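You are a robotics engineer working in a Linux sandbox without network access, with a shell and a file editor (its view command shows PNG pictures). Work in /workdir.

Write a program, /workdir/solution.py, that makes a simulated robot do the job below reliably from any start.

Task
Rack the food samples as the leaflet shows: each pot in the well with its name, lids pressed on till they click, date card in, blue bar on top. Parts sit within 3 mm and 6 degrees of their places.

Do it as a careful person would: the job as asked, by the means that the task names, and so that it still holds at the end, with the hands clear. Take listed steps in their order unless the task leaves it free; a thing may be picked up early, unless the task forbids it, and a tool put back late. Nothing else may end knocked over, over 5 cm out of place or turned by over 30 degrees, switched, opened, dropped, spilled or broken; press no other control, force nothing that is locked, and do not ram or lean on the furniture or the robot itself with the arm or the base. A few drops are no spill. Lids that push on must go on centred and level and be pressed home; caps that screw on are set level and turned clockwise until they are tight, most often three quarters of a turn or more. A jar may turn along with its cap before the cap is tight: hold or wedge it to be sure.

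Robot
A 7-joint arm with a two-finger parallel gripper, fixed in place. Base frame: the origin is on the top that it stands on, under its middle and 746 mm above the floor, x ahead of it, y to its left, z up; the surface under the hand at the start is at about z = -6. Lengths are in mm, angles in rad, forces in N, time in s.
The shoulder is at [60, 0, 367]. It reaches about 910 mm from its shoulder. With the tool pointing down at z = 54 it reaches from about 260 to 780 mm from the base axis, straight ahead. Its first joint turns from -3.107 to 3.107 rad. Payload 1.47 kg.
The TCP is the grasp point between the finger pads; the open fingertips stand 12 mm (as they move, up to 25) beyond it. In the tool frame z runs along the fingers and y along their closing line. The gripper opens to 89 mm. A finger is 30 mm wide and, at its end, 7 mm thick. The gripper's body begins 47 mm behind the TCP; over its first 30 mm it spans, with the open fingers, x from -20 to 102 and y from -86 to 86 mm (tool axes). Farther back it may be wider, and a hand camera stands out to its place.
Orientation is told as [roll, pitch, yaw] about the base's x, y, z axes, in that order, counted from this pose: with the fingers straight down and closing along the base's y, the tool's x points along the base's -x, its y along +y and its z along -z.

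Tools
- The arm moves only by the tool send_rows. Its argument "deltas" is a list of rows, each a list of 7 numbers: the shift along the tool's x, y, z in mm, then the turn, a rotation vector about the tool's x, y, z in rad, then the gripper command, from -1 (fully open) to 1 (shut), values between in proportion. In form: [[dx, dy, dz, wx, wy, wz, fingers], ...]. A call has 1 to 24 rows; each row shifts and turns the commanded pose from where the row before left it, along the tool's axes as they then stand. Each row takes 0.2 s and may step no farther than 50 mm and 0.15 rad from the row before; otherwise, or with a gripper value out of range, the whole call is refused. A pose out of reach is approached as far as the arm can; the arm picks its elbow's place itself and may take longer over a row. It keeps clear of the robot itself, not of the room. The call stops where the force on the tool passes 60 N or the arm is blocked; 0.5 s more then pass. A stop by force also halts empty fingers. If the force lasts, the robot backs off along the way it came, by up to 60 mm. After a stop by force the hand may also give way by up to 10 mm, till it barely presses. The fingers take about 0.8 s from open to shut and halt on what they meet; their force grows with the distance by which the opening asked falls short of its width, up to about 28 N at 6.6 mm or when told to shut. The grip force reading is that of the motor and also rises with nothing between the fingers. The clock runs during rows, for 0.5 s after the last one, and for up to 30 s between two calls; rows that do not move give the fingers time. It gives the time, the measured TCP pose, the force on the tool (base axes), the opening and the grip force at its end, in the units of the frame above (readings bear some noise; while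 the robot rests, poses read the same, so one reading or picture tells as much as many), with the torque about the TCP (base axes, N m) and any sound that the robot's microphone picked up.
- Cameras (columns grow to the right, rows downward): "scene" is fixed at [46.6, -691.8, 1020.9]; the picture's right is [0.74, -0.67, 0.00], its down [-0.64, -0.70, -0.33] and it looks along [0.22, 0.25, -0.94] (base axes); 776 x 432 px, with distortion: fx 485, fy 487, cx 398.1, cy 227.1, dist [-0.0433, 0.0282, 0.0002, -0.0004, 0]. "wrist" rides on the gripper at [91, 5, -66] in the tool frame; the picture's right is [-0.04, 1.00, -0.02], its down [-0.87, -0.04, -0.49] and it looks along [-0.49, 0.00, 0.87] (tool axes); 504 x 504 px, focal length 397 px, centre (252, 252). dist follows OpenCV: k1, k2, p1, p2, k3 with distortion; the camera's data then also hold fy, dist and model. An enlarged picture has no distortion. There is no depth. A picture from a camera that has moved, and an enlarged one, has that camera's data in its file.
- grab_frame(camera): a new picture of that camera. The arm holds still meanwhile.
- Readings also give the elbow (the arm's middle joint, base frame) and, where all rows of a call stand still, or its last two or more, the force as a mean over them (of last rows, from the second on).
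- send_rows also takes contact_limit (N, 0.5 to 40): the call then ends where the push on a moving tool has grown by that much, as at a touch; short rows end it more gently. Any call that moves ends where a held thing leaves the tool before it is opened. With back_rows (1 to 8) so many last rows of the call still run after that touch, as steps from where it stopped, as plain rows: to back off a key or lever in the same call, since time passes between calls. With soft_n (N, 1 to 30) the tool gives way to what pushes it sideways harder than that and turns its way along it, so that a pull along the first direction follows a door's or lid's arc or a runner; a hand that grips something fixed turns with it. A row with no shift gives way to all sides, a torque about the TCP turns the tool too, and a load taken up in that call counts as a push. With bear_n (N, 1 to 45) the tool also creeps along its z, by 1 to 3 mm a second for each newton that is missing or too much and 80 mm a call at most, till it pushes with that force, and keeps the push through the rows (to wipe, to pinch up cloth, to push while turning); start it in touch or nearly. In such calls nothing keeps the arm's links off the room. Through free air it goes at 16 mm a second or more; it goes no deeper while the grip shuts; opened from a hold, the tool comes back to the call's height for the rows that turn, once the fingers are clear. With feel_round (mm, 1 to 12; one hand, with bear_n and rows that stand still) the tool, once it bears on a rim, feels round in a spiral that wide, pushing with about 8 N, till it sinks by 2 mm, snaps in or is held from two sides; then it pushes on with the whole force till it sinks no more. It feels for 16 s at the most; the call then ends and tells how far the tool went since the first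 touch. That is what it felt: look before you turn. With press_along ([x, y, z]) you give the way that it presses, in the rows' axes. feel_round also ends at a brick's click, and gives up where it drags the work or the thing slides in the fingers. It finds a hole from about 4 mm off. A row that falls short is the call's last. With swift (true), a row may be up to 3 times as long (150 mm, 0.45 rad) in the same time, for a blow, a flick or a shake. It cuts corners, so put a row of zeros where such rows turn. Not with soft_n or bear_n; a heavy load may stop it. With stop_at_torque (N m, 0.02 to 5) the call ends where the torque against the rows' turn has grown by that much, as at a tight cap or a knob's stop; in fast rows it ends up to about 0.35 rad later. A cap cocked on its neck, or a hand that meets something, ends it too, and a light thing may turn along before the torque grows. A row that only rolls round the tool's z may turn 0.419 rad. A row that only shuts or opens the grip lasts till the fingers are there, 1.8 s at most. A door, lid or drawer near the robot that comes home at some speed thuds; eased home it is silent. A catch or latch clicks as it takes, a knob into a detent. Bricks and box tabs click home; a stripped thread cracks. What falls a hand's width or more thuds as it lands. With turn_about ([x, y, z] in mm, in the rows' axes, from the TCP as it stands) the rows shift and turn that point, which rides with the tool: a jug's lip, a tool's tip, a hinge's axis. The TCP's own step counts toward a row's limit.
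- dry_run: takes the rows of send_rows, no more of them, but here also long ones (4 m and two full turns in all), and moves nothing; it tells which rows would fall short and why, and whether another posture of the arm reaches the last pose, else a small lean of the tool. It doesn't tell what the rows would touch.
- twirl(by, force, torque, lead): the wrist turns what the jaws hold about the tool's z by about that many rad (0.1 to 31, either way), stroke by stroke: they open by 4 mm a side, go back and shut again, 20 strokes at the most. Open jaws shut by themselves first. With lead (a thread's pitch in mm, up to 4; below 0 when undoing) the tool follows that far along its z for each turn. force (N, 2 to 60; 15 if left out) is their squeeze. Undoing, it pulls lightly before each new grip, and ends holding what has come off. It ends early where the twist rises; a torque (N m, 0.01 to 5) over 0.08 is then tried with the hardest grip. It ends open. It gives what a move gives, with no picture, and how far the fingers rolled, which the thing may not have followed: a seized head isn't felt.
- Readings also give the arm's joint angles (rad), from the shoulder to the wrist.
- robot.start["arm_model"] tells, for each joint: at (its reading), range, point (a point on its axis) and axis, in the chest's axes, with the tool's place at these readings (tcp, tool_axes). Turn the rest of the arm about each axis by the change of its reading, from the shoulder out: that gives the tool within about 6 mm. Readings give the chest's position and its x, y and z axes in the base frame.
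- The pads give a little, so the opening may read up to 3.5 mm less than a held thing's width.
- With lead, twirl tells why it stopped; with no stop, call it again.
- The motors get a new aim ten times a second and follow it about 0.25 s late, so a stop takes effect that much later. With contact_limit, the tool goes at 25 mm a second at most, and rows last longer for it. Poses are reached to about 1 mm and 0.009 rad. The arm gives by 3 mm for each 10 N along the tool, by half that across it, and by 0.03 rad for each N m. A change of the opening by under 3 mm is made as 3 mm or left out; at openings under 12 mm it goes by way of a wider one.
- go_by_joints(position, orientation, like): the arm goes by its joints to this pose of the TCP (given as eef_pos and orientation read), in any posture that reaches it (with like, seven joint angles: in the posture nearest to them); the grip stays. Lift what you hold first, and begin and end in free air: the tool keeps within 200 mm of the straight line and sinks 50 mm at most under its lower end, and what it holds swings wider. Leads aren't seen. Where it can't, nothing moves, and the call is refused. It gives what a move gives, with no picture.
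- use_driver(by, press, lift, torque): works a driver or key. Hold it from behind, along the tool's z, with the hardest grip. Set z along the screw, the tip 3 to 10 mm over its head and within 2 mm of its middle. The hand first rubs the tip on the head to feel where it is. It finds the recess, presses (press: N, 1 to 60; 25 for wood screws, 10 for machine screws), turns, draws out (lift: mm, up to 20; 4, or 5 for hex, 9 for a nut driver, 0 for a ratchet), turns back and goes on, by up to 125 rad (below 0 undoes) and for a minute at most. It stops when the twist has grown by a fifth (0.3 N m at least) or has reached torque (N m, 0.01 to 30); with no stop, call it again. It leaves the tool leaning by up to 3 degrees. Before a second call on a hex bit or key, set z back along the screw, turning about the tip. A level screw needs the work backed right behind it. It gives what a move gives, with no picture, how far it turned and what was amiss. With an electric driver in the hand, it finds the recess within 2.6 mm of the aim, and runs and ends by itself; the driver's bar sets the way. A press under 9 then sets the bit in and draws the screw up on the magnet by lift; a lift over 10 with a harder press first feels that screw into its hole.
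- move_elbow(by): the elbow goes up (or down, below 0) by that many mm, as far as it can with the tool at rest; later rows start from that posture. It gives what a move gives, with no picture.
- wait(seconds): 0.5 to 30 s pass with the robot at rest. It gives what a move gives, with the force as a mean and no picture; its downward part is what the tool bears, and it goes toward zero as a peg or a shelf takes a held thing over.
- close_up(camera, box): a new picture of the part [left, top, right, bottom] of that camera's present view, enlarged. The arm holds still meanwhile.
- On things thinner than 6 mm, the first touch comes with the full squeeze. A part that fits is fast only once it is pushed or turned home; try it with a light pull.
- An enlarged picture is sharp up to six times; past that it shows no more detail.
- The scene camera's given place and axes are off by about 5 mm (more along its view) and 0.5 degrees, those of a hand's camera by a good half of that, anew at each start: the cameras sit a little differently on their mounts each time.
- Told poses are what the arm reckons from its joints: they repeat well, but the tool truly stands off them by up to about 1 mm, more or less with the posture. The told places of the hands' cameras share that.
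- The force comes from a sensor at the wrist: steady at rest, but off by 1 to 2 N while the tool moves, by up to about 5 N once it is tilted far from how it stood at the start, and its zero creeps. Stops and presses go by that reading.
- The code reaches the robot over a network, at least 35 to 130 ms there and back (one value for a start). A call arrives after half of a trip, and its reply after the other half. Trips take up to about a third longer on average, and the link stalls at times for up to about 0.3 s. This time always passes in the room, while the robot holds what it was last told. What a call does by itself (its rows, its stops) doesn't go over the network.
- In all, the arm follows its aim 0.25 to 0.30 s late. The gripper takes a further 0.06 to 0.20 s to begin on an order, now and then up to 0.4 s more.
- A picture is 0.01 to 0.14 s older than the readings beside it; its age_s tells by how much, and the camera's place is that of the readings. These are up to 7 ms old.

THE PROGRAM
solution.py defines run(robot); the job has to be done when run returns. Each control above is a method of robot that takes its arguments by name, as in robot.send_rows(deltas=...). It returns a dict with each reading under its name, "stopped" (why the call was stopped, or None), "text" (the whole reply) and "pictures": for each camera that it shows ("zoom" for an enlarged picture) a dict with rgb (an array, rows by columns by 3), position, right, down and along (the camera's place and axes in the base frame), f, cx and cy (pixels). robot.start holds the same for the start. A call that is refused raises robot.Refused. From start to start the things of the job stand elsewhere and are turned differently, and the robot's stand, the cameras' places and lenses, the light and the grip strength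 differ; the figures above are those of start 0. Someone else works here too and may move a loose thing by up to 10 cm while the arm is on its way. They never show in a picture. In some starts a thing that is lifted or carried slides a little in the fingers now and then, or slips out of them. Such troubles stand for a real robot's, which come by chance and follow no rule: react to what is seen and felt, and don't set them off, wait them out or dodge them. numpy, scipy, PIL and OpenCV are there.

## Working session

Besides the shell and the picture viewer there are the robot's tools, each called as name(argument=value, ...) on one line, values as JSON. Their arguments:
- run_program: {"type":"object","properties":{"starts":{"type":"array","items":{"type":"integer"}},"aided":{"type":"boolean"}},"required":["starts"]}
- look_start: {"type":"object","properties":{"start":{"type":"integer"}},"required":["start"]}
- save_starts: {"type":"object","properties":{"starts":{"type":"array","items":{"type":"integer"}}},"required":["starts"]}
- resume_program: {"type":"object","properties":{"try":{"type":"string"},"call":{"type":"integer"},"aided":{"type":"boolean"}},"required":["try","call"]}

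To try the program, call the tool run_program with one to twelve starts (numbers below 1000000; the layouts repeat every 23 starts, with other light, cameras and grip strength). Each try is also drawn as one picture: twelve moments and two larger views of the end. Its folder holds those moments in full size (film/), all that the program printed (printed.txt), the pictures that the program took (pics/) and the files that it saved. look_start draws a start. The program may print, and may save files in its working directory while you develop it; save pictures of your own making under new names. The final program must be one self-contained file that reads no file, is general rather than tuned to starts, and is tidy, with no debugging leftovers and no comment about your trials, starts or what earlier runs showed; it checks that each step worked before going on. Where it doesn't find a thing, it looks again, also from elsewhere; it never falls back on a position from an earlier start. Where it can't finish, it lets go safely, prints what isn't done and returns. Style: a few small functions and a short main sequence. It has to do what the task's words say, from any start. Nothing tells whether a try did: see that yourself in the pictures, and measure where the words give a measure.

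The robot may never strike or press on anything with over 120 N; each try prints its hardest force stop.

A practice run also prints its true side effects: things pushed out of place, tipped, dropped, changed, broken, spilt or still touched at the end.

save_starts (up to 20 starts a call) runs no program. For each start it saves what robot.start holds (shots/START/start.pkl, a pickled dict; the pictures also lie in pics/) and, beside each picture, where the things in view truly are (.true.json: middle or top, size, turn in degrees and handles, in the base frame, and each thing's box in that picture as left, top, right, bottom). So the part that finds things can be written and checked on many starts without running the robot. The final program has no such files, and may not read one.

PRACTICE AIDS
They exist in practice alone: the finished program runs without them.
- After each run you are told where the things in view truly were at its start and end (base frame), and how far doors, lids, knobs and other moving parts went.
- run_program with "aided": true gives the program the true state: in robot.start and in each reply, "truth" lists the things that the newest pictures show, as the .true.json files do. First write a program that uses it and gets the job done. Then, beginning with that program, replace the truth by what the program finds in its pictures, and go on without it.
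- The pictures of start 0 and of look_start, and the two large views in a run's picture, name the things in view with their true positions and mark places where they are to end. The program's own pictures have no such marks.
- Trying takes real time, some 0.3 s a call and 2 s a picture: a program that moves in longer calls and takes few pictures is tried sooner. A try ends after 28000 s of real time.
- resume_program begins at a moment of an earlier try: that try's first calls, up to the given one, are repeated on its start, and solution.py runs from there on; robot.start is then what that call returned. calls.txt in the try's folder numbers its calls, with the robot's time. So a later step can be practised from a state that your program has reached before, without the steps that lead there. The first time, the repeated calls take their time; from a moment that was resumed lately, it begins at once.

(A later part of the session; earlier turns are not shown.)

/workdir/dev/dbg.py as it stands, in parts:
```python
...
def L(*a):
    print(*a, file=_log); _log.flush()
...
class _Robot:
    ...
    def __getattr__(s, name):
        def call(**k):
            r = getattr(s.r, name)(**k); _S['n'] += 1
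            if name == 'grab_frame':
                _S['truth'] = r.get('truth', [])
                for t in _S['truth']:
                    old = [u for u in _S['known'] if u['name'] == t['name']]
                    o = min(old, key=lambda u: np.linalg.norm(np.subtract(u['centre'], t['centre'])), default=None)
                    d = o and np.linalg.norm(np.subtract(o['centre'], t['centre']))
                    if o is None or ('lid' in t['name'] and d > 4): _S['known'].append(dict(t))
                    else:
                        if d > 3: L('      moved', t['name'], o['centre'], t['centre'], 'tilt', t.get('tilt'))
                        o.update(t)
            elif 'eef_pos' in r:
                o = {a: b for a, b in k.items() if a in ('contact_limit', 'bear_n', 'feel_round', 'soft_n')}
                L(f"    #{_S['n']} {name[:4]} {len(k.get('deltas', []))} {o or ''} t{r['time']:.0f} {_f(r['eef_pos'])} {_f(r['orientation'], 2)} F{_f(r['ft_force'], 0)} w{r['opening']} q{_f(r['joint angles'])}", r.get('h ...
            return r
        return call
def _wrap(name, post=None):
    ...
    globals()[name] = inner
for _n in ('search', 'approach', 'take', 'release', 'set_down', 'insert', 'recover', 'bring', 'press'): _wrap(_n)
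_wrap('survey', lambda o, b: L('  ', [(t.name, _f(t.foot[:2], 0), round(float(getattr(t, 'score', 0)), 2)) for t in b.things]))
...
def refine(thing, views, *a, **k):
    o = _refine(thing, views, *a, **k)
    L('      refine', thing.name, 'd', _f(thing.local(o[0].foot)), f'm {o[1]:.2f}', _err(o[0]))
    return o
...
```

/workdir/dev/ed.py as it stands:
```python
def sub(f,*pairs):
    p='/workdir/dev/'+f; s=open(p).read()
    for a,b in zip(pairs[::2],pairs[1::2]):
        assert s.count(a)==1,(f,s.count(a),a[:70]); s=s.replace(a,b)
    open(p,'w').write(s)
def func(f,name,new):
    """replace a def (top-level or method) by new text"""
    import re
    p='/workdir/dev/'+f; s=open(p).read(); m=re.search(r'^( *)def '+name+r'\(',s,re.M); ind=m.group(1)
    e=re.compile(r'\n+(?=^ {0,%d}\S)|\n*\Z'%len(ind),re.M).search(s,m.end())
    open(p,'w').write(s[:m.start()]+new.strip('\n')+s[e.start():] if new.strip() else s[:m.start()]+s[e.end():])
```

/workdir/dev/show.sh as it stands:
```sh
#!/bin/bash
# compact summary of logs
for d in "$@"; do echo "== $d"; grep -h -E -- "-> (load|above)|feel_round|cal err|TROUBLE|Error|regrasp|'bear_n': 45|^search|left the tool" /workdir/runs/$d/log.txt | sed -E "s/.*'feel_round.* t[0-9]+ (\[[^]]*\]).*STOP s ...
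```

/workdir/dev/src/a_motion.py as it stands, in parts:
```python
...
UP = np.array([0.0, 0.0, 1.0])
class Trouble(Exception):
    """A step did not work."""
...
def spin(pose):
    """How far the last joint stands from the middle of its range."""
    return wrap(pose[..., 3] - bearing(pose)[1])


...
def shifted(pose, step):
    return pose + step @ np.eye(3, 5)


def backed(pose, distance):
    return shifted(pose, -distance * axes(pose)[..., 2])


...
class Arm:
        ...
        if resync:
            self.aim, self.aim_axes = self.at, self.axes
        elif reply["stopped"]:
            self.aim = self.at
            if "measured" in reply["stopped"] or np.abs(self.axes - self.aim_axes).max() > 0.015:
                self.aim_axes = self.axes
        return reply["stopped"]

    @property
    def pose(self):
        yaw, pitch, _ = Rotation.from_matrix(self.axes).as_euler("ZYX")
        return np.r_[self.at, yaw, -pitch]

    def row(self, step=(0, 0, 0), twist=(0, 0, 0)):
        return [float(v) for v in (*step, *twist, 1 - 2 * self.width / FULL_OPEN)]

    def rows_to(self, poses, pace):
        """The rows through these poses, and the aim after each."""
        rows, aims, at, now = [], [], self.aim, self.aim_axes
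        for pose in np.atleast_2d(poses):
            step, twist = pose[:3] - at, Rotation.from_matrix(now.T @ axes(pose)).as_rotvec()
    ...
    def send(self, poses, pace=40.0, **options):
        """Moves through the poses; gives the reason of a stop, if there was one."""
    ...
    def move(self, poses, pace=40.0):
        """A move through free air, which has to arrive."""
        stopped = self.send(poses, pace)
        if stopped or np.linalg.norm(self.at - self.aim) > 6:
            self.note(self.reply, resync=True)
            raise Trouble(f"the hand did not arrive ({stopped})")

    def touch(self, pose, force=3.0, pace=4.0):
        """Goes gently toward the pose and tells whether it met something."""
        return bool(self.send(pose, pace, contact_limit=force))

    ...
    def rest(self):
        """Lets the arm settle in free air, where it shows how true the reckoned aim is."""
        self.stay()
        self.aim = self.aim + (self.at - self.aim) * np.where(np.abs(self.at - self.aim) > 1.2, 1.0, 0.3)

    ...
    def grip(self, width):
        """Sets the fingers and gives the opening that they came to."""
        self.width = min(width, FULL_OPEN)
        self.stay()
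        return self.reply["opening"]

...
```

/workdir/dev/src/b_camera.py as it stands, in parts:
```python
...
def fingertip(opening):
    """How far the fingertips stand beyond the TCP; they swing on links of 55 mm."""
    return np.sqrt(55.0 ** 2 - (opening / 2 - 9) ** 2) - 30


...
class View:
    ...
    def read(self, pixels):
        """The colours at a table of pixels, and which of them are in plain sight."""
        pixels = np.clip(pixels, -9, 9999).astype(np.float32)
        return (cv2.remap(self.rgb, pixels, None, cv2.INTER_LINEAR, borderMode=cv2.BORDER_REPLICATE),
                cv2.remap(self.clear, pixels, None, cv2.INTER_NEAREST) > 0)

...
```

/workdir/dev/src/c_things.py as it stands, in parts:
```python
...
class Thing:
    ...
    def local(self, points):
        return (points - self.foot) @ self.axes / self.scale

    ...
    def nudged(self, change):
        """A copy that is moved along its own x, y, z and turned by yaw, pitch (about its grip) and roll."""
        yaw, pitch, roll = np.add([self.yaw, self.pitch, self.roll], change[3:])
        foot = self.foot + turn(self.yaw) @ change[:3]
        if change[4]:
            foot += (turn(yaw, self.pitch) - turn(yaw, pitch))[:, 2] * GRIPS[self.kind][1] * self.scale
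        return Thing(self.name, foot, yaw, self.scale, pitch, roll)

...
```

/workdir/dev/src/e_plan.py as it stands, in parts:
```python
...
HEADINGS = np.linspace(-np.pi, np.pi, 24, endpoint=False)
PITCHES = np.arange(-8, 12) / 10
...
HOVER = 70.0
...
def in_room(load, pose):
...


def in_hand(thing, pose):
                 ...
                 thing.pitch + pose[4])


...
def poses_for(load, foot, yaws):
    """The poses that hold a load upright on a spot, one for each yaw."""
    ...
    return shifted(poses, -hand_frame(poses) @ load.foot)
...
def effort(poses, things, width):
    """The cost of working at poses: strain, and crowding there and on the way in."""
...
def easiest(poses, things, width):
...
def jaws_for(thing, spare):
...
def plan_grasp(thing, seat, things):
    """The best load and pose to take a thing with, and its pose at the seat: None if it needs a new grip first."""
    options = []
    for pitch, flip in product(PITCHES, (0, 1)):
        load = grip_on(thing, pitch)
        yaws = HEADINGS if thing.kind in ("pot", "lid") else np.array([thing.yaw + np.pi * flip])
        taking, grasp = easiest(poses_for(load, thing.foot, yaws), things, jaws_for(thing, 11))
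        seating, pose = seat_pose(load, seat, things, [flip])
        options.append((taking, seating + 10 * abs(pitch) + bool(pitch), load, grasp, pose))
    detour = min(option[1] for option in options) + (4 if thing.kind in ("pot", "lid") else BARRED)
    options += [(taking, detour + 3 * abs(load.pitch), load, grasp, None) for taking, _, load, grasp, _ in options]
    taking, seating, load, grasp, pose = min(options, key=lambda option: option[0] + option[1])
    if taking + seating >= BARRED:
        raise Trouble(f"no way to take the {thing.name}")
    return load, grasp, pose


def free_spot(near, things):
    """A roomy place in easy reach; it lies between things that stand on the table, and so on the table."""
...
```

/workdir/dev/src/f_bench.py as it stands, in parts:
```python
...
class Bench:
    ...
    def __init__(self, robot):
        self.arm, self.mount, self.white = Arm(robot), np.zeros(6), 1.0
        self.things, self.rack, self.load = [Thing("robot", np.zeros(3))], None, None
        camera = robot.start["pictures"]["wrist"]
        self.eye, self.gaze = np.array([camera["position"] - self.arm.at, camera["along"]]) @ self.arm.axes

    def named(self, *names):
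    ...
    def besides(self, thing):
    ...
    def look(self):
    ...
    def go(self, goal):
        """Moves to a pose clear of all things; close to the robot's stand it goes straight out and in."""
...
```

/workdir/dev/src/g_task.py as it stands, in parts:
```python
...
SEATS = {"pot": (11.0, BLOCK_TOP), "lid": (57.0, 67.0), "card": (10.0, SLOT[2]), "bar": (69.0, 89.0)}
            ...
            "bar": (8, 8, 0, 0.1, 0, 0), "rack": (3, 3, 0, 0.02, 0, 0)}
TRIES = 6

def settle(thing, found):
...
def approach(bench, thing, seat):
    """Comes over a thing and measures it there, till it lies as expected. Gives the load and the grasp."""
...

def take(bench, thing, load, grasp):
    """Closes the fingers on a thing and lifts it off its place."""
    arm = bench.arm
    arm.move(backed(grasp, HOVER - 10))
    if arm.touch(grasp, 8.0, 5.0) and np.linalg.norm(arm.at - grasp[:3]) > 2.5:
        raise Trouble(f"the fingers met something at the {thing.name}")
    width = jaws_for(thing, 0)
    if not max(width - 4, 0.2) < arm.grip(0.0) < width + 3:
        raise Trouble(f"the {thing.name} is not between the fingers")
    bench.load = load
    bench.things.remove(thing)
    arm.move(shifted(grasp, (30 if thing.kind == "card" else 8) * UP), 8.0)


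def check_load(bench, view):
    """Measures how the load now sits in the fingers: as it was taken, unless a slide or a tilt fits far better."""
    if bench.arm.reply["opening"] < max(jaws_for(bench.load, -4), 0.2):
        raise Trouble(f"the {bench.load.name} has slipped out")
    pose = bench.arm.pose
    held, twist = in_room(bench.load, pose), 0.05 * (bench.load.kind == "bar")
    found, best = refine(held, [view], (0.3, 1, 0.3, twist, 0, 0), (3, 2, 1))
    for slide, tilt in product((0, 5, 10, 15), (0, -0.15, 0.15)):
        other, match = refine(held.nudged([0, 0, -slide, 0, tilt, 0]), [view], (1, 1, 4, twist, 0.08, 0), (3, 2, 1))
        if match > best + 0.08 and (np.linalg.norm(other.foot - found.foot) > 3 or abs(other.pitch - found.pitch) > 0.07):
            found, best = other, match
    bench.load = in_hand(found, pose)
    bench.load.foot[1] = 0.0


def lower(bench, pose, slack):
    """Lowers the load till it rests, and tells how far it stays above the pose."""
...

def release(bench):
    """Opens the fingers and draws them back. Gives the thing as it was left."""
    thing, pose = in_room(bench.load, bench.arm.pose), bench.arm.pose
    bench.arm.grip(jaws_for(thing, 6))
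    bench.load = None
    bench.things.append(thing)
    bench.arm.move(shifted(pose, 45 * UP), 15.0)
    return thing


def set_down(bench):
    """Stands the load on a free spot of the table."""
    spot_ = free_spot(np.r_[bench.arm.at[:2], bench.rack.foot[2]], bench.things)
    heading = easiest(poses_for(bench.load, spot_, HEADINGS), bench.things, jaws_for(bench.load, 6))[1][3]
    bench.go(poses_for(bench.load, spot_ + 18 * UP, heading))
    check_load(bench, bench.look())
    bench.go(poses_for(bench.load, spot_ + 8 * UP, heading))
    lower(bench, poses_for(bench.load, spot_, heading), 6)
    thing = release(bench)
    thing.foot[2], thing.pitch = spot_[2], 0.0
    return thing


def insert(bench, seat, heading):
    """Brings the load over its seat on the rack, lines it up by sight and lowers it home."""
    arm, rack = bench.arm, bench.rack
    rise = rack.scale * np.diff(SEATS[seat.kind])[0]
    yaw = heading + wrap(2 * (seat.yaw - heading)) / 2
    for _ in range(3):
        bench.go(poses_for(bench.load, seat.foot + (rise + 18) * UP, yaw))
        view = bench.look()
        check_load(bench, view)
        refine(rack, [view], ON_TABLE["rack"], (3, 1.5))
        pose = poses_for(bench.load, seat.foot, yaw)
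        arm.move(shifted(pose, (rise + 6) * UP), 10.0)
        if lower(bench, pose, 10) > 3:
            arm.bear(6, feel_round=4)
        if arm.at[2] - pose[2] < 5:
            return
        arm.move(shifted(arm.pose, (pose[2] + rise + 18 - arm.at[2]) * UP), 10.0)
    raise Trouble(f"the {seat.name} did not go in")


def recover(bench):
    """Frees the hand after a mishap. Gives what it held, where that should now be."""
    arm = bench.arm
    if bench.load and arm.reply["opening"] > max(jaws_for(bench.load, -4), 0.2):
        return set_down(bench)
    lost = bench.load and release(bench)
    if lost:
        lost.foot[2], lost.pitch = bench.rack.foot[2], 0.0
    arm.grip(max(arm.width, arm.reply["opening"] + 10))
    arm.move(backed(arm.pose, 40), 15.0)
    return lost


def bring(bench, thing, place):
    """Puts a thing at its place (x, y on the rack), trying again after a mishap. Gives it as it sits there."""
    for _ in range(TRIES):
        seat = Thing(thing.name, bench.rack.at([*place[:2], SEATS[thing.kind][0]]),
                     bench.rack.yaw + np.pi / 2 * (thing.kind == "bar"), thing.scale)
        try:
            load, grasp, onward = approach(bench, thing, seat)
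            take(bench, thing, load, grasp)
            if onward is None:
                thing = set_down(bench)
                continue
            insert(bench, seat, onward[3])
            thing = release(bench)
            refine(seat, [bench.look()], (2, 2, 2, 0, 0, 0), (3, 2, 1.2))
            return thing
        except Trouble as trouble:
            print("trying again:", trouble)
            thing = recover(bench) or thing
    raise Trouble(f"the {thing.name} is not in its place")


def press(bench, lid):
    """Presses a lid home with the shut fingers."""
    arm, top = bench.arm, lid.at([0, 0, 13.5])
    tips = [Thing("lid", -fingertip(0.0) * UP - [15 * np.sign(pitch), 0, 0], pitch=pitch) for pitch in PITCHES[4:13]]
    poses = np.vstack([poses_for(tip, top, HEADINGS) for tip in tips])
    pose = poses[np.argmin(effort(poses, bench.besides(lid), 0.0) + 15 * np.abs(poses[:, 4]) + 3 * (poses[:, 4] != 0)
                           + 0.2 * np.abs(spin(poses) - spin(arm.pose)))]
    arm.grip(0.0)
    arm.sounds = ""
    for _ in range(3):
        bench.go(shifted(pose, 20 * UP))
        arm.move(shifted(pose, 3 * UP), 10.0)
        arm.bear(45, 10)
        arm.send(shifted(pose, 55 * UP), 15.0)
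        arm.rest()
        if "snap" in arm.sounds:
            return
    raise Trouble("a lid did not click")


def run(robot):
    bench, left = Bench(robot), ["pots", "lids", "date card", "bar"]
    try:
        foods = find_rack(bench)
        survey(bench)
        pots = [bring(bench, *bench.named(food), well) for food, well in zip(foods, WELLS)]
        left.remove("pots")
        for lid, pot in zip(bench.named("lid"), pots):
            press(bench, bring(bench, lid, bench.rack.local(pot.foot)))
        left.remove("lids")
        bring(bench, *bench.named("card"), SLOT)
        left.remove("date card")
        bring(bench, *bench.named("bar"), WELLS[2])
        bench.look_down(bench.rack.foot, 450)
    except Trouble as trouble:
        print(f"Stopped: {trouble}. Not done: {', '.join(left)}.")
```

View /workdir/dev/m.png

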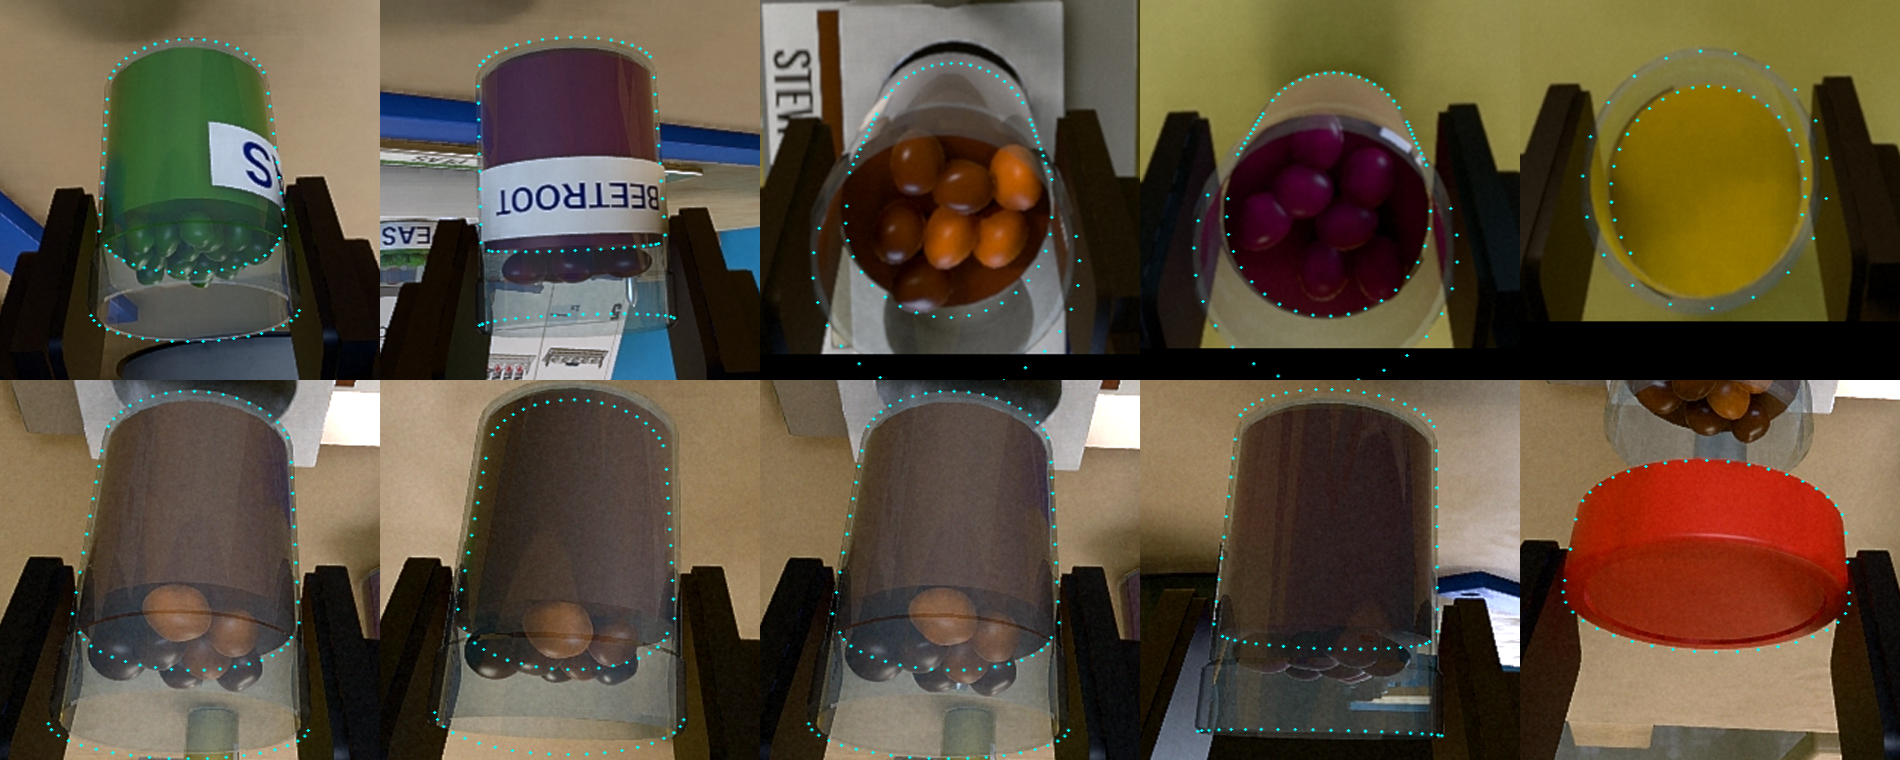

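```bash
cd /workdir/dev && python3 - <<'E'
from ed import *
sub('src/e_plan.py','seating + 10 * abs(pitch) + bool(pitch)','seating + 25 * abs(pitch)')
sub('src/f_bench.py','self.things, self.rack, self.load = [Thing("robot", np.zeros(3))], None, None','self.things, self.rack = [Thing("robot", np.zeros(3))], None\n        self.held = self.load = None')
sub('src/a_motion.py','''    def row(self''','''    @property
    def holds(self):
        return self.reply["opening"] > self.width + (1.5 if self.width else 0.2)

    def row(self''')
G='src/g_task.py'
sub(G,'TRIES = 6','''# How far under a thing's width the fingers are told to shut: the pots are thin and crack in a hard grip.
SQUEEZE = {"pot": 4.5, "lid": 6.0, "card": 9.0, "bar": 8.0}
TRIES = 6''')
func(G,'take','''
def take(bench, thing, load, grasp):
    """Closes the fingers on a thing and lifts it off its place."""
    arm, width = bench.arm, jaws_for(thing, 0)
    arm.move(backed(grasp, HOVER - 10))
    if arm.touch(grasp, 8.0, 5.0) and np.linalg.norm(arm.at - grasp[:3]) > 2.5:
        raise Trouble(f"the fingers met something at the {thing.name}")
    if arm.grip(max(width - SQUEEZE[thing.kind], 0)) > width + 3 or not arm.holds:
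        raise Trouble(f"the {thing.name} is not between the fingers")
    bench.held, bench.load = thing, load
    bench.things.remove(thing)
    arm.move(shifted(grasp, (30 if thing.kind == "card" else 8) * UP), 8.0)
''')
func(G,'check_load','''
def check_load(bench, view):
    """Measures how the load now sits in the fingers: as it was taken, unless a slide or a tilt fits far better."""
    if not bench.arm.holds:
        raise Trouble(f"the {bench.load.name} has slipped out")
    pose = bench.arm.pose
    held = in_room(bench.load, pose)
    shift, twist = 1.0 * (held.kind != "pot"), 0.05 * (held.kind == "bar")
    found, best = refine(held, [view], (0.3, 1, 0.3 * shift, twist, 0, 0), (2.5, 1.5, 1))
    for slide, tilt in product((0, 5, 10, 15), (0, -0.15, 0.15)):
        other, match = refine(held.nudged([0, 0, -slide, 0, tilt, 0]), [view], (shift, 1, 4, twist, 0.08, 0), (3, 2, 1))
        if match > best + 0.1 and (np.linalg.norm(other.foot - found.foot) > 3 or abs(other.pitch - found.pitch) > 0.07):
            found, best = other, match
    bench.load = in_hand(found, pose)
    bench.load.foot[1] = 0.0
''')
func(G,'release','''
def release(bench):
    """Opens the fingers, lifts them off and notes where the load was left."""
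    pose = bench.arm.pose
    settle(bench.held, in_room(bench.load, pose))
    bench.things.append(bench.held)
    bench.arm.grip(jaws_for(bench.held, 6))
    bench.held = bench.load = None
    bench.arm.send(shifted(pose, 45 * UP), 15.0)
    bench.arm.rest()
''')
func(G,'set_down','''
def set_down(bench):
    """Stands the load on a free spot of the table."""
    thing, place = bench.held, free_spot(np.r_[bench.arm.at[:2], bench.rack.foot[2]], bench.things)
    heading = easiest(poses_for(bench.load, place, HEADINGS), bench.things, jaws_for(thing, 6))[1][3]
    bench.go(poses_for(bench.load, place + 20 * UP, heading))
    lower(bench, poses_for(bench.load, place, heading), 6)
    release(bench)
    thing.foot[2], thing.pitch = place[2], 0.0
''')
sub(G,'''        arm.move(shifted(arm.pose, (pose[2] + rise + 18 - arm.at[2]) * UP), 10.0)
''','''        arm.send(shifted(arm.pose, (pose[2] + rise + 18 - arm.at[2]) * UP), 10.0)
        arm.rest()
''')
func(G,'recover','''
def recover(bench):
    """Frees the hand after a mishap."""
    arm, thing = bench.arm, bench.held
    if thing and arm.holds:
        return set_down(bench)
    if thing:
        release(bench)
        thing.foot[2], thing.pitch = bench.rack.foot[2], 0.0
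    else:
        arm.grip(arm.reply["opening"] + 12)
        arm.send(backed(arm.pose, 40), 15.0)
        arm.rest()
''')
func(G,'bring','''
def bring(bench, thing, place):
    """Puts a thing at its place (x, y on the rack), trying again after a mishap."""
    for _ in range(TRIES):
        seat = Thing(thing.name, bench.rack.at([*place[:2], SEATS[thing.kind][0]]),
                     bench.rack.yaw + np.pi / 2 * (thing.kind == "bar"), thing.scale)
        try:
            load, grasp, onward = approach(bench, thing, seat)
            take(bench, thing, load, grasp)
            if onward is None:
                set_down(bench)
                continue
            insert(bench, seat, onward[3])
            release(bench)
            refine(seat, [bench.look()], (2, 2, 2, 0, 0, 0), (3, 2, 1.2))
            return
        except Trouble:
            recover(bench)
    raise Trouble(f"the {thing.name} is not in its place")
''')
func(G,'press','''
def press(bench, lid):
    """Presses a lid with the shut fingers, harder and harder, till it clicks."""
    arm, top = bench.arm, lid.at([0, 0, 13.5])
    tips = [Thing("lid", -fingertip(0.0) * UP - [15 * np.sign(pitch), 0, 0], pitch=pitch) for pitch in PITCHES[4:13]]
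    poses = np.vstack([poses_for(tip, top, HEADINGS) for tip in tips])
    pose = poses[np.argmin(effort(poses, bench.besides(lid), 0.0) + 15 * np.abs(poses[:, 4]) + 5 * (poses[:, 4] != 0)
                           + 0.2 * np.abs(spin(poses) - spin(arm.pose)))]
    arm.grip(0.0)
    bench.go(shifted(pose, 12 * UP))
    lower(bench, pose, 6)
    pose = arm.pose
    for depth in (7, 10, 12.5, 14.5, 16, 17.5):
        if "snap" in arm.sounds or arm.send(shifted(pose, -depth * UP), 1.5):
            break
    arm.move(shifted(pose, 40 * UP), 12.0)
    if "snap" not in arm.sounds:
        raise Trouble("a lid did not click")
''')
sub(G,'''        pots = [bring(bench, *bench.named(food), well) for food, well in zip(foods, WELLS)]
''','''        for food, well in zip(foods, WELLS):
            bring(bench, *bench.named(food), well)
''','''zip(bench.named("lid"), pots):
            press(bench, bring(bench, lid, bench.rack.local(pot.foot)))
''','''zip(bench.named("lid"), bench.named(*foods)):
            bench.arm.sounds = ""
            bring(bench, lid, bench.rack.local(pot.foot))
            press(bench, lid)
''')
sub('dbg.py',"w{r['opening']} q","w{r['opening']}/{r['grasp_force']:.0f} q",", 'bring', 'press'): _wrap(_n)",""", 'bring'): _wrap(_n)
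_wrap('press', lambda o, b, *a: L('  -> pressed', _S.get('F')))""","""            elif 'eef_pos' in r:
""","""            elif 'eef_pos' in r:
                if r.get('heard'): _S['F'] = r['ft_force']
                if r.get('heard') not in (None, 'snap'): L('!! HEARD', r['heard'])
""")
s=open('show.sh').read().replace("(load|above)|","(load|above|pressed)|HEARD|"); open('show.sh','w').write(s)
E
./mk.sh
```

```text
1163 ../solution.py
```

run_program(starts=[7,21,6], aided=true)

```text
start 7: the program ran to its end; ended at 516 s after 311 calls; force stops 0; side effects: none; picture: runs/015_start7/film.png
truly, at the start (base frame, mm): sample rack middle [419.0, 34.0, 39.0], turned -33.0 degrees; stew sample pot middle [519.0, 120.0, 24.0], turned -141.0 degrees; rice sample pot middle [298.0, -169.0, 24.0], turned 15.0 degrees; peas sample pot middle [254.0, 366.0, 24.0], turned 156.0 degrees; beetroot sample pot middle [394.0, 310.0, 24.0], turned 80.0 degrees; custard sample pot middle [442.0, 198.0, 24.0], turned -75.0 degrees; date card middle [637.0, -42.0, 53.0], turned -39.0 degrees; keeper bar middle [364.0, -66.0, 13.0], turned -39.0 degrees; pot lid middle [542.0, -207.0, 4.0], turned -55.0 degrees; pot lid middle [413.0, -226.0, 4.0], turned 55.0 degrees; pot lid middle [500.0, -275.0, 4.0], turned 60.0 degrees; pot lid middle [651.0, -127.0, 4.0], turned -98.0 degrees; pot lid middle [629.0, -258.0, 4.0], turned -101.0 degrees; leaflet middle [704.0, 190.0, 121.0], turned -38.0 degrees; card stand middle [638.0, -40.0, 9.0], turned -39.0 degrees
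truly, at the end (base frame, mm): sample rack middle [419.0, 34.0, 39.0], turned -33.0 degrees; stew sample pot middle [330.0, 96.0, 34.0], turned 171.0 degrees; rice sample pot middle [375.0, 65.0, 34.0], turned 12.0 degrees; peas sample pot middle [420.0, 35.0, 34.0], turned 70.0 degrees; beetroot sample pot middle [466.0, 6.0, 34.0], turned 23.0 degrees; custard sample pot middle [510.0, -24.0, 34.0], turned -107.0 degrees; date card middle [475.0, 106.0, 18.0], turned -33.0 degrees; keeper bar middle [419.0, 36.0, 77.0], turned -34.0 degrees; pot lid middle [375.0, 65.0, 56.0], turned -111.0 degrees; pot lid middle [330.0, 96.0, 56.0], turned 51.0 degrees; pot lid middle [420.0, 35.0, 56.0], turned 50.0 degrees; pot lid middle [510.0, -24.0, 56.0], turned -74.0 degrees; pot lid middle [466.0, 6.0, 56.0], turned -104.0 degrees; card stand middle [638.0, -40.0, 9.0], turned -39.0 degrees; leaflet middle [704.0, 190.0, 121.0], turned -38.0 degrees

start 21: the program ran to its end; ended at 621 s after 437 calls; force stops 0; side effects: none; picture: runs/015_start21/film.png
truly, at the start (base frame, mm): sample rack middle [141.0, -383.0, 41.0], turned -95.0 degrees; stew sample pot middle [304.0, -363.0, 25.0], turned 144.0 degrees; rice sample pot middle [-32.0, -338.0, 25.0], turned -26.0 degrees; peas sample pot middle [257.0, -64.0, 25.0], turned -39.0 degrees; beetroot sample pot middle [153.0, 24.0, 25.0], turned 83.0 degrees; custard sample pot middle [306.0, -244.0, 25.0], turned 88.0 degrees; date card middle [282.0, -516.0, 55.0], turned -116.0 degrees; keeper bar middle [38.0, -354.0, 13.0], turned -92.0 degrees; pot lid middle [-90.0, -530.0, 5.0], turned 101.0 degrees; pot lid middle [154.0, -624.0, 5.0], turned 57.0 degrees; pot lid middle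 [-47.0, -687.0, 5.0], turned 87.0 degrees; pot lid middle [126.0, -710.0, 5.0], turned -144.0 degrees; pot lid middle [52.0, -596.0, 5.0], turned -63.0 degrees; card stand middle [284.0, -517.0, 10.0], turned -116.0 degrees; leaflet middle [458.0, -261.0, 125.0], turned -88.0 degrees
truly, at the end (base frame, mm): sample rack middle [140.0, -386.0, 41.0], turned -95.0 degrees; stew sample pot middle [152.0, -276.0, 36.0], turned 108.0 degrees; rice sample pot middle [146.0, -332.0, 36.0], turned -17.0 degrees; peas sample pot middle [141.0, -387.0, 36.0], turned -85.0 degrees; beetroot sample pot middle [136.0, -442.0, 36.0], turned -58.0 degrees; custard sample pot middle [133.0, -496.0, 36.0], turned 50.0 degrees; date card middle [255.0, -394.0, 0.0], turned -88.0 degrees; keeper bar middle [38.0, -354.0, 13.0], turned -92.0 degrees; pot lid middle [152.0, -276.0, 59.0], turned 110.0 degrees; pot lid middle [133.0, -496.0, 59.0], turned 36.0 degrees; pot lid middle [141.0, -387.0, 59.0], turned 99.0 degrees; pot lid middle [146.0, -332.0, 59.0], turned -147.0 degrees; pot lid middle [136.0, -442.0, 59.0], turned -68.0 degrees; card stand middle [284.0, -517.0, 10.0], turned -116.0 degrees; leaflet middle [458.0, -261.0, 125.0], turned -88.0 degrees
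Stopped: the bar is not in its place. Not done: bar.

start 6: the program ran to its end; ended at 646 s after 431 calls; force stops 1, the hardest at 72 N; side effects: none; picture: runs/015_start6/film.png
truly, at the start (base frame, mm): sample rack middle [237.0, -252.0, 44.0], turned -96.0 degrees; stew sample pot middle [426.0, -89.0, 28.0], turned 170.0 degrees; rice sample pot middle [478.0, -8.0, 28.0], turned 13.0 degrees; peas sample pot middle [424.0, 86.0, 28.0], turned -63.0 degrees; beetroot sample pot middle [179.0, 42.0, 28.0], turned -109.0 degrees; date card middle [346.0, -331.0, 59.0], turned -84.0 degrees; keeper bar middle [131.0, -202.0, 15.0], turned -104.0 degrees; pot lid middle [81.0, -449.0, 6.0], turned -81.0 degrees; pot lid middle [151.0, -478.0, 6.0], turned 0.0 degrees; pot lid middle [-10.0, -569.0, 6.0], turned -121.0 degrees; pot lid middle [51.0, -266.0, 6.0], turned 68.0 degrees; pot lid middle [340.0, -465.0, 6.0], turned 144.0 degrees; leaflet middle [544.0, -320.0, 134.0], turned -105.0 degrees; card stand middle [343.0, -332.0, 12.0], turned -84.0 degrees
truly, at the end (base frame, mm): sample rack middle [238.0, -252.0, 44.0], turned -96.0 degrees; stew sample pot middle [254.0, -135.0, 39.0], turned 42.0 degrees; rice sample pot middle [247.0, -195.0, 39.0], turned -86.0 degrees; peas sample pot middle [239.0, -252.0, 39.0], turned -174.0 degrees; beetroot sample pot middle [233.0, -310.0, 39.0], turned 140.0 degrees; date card middle [286.0, -258.0, 66.0], turned -96.0 degrees; keeper bar middle [130.0, -201.0, 15.0], turned -104.0 degrees; pot lid middle [239.0, -252.0, 63.0], turned -87.0 degrees; pot lid middle [254.0, -135.0, 63.0], turned -36.0 degrees; pot lid middle [227.0, -371.0, 63.0], turned -136.0 degrees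; pot lid middle [233.0, -310.0, 63.0], turned -14.0 degrees; pot lid middle [247.0, -195.0, 63.0], turned -147.0 degrees; card stand middle [343.0, -332.0, 12.0], turned -84.0 degrees; leaflet middle [544.0, -320.0, 134.0], turned -105.0 degrees
Stopped: the bar is not in its place. Not done: bar.
```

```bash
cd /workdir; dev/show.sh 015_start7 | tail -60
```

```text
== 015_start7
  cal err[-0.3 -0.2 -1] 0 t 0 dyaw -0.3 0.934 [-0.5 2.7 1.9 -0.1 -1.3 -9.3] 0.99 | stew [-0.5 -0.1 -1.6] 0 t 0 | above -0.2 | rice [-0.8 -0.3 -0.9] 0 t 0 | above 0.2 | peas [-0 -1 -1.5] 0 t 0 | above 0.3 | beetroot [-0.6 -0.6 -1.9] -0.1 t 0 | above -0.1 | custard [0.8 -0.7 -0.5] -1.1 t 0 | above 1.2 | lid [-0 -0.6 -2] 2.2 t 0 | above 0.3 | above 0.5 | pressed [-0.2, 0.4, 0.2] | lid [-1.7 -0.4 -4] -2.9 t 0 | above 5.3 | FEEL it sank and bears agai | above 2.6 | pressed [-3.4, 0.4, 13.7] | lid [0.7 -0.4 0.2] 12 t 0 | above 4.8 | above -0.9 | pressed [-3.4, -1.6, 16.1] | lid [0.1 0.1 -1.8] 0.2 t 0 | above 6.3 | FEEL it sank and bears agai | above 2.4 | pressed [-0.3, 1.2, -0.6] | lid [-0.6 0 -2.9] -4.2 t 0 | above 4 | above 2 | pressed [-5.1, 1, 18.4] | card [8.5 -0.3 0.3] -10 t 0 dyaw -0.4 | above 22.5 | FEEL it sank and bears agai | card [7.7 -0.5 1.2] -0.3 t 10 dyaw -0.2 | above 21.2 | FEEL it sank and bears agai | card [2.9 -0.2 6.8] 7.6 t 11 dyaw -0.1 | above -9.4 | bar [-0.7 0.5 -0.7] -4.7 t 0 dyaw -0.3 | above 2.1 | 
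```

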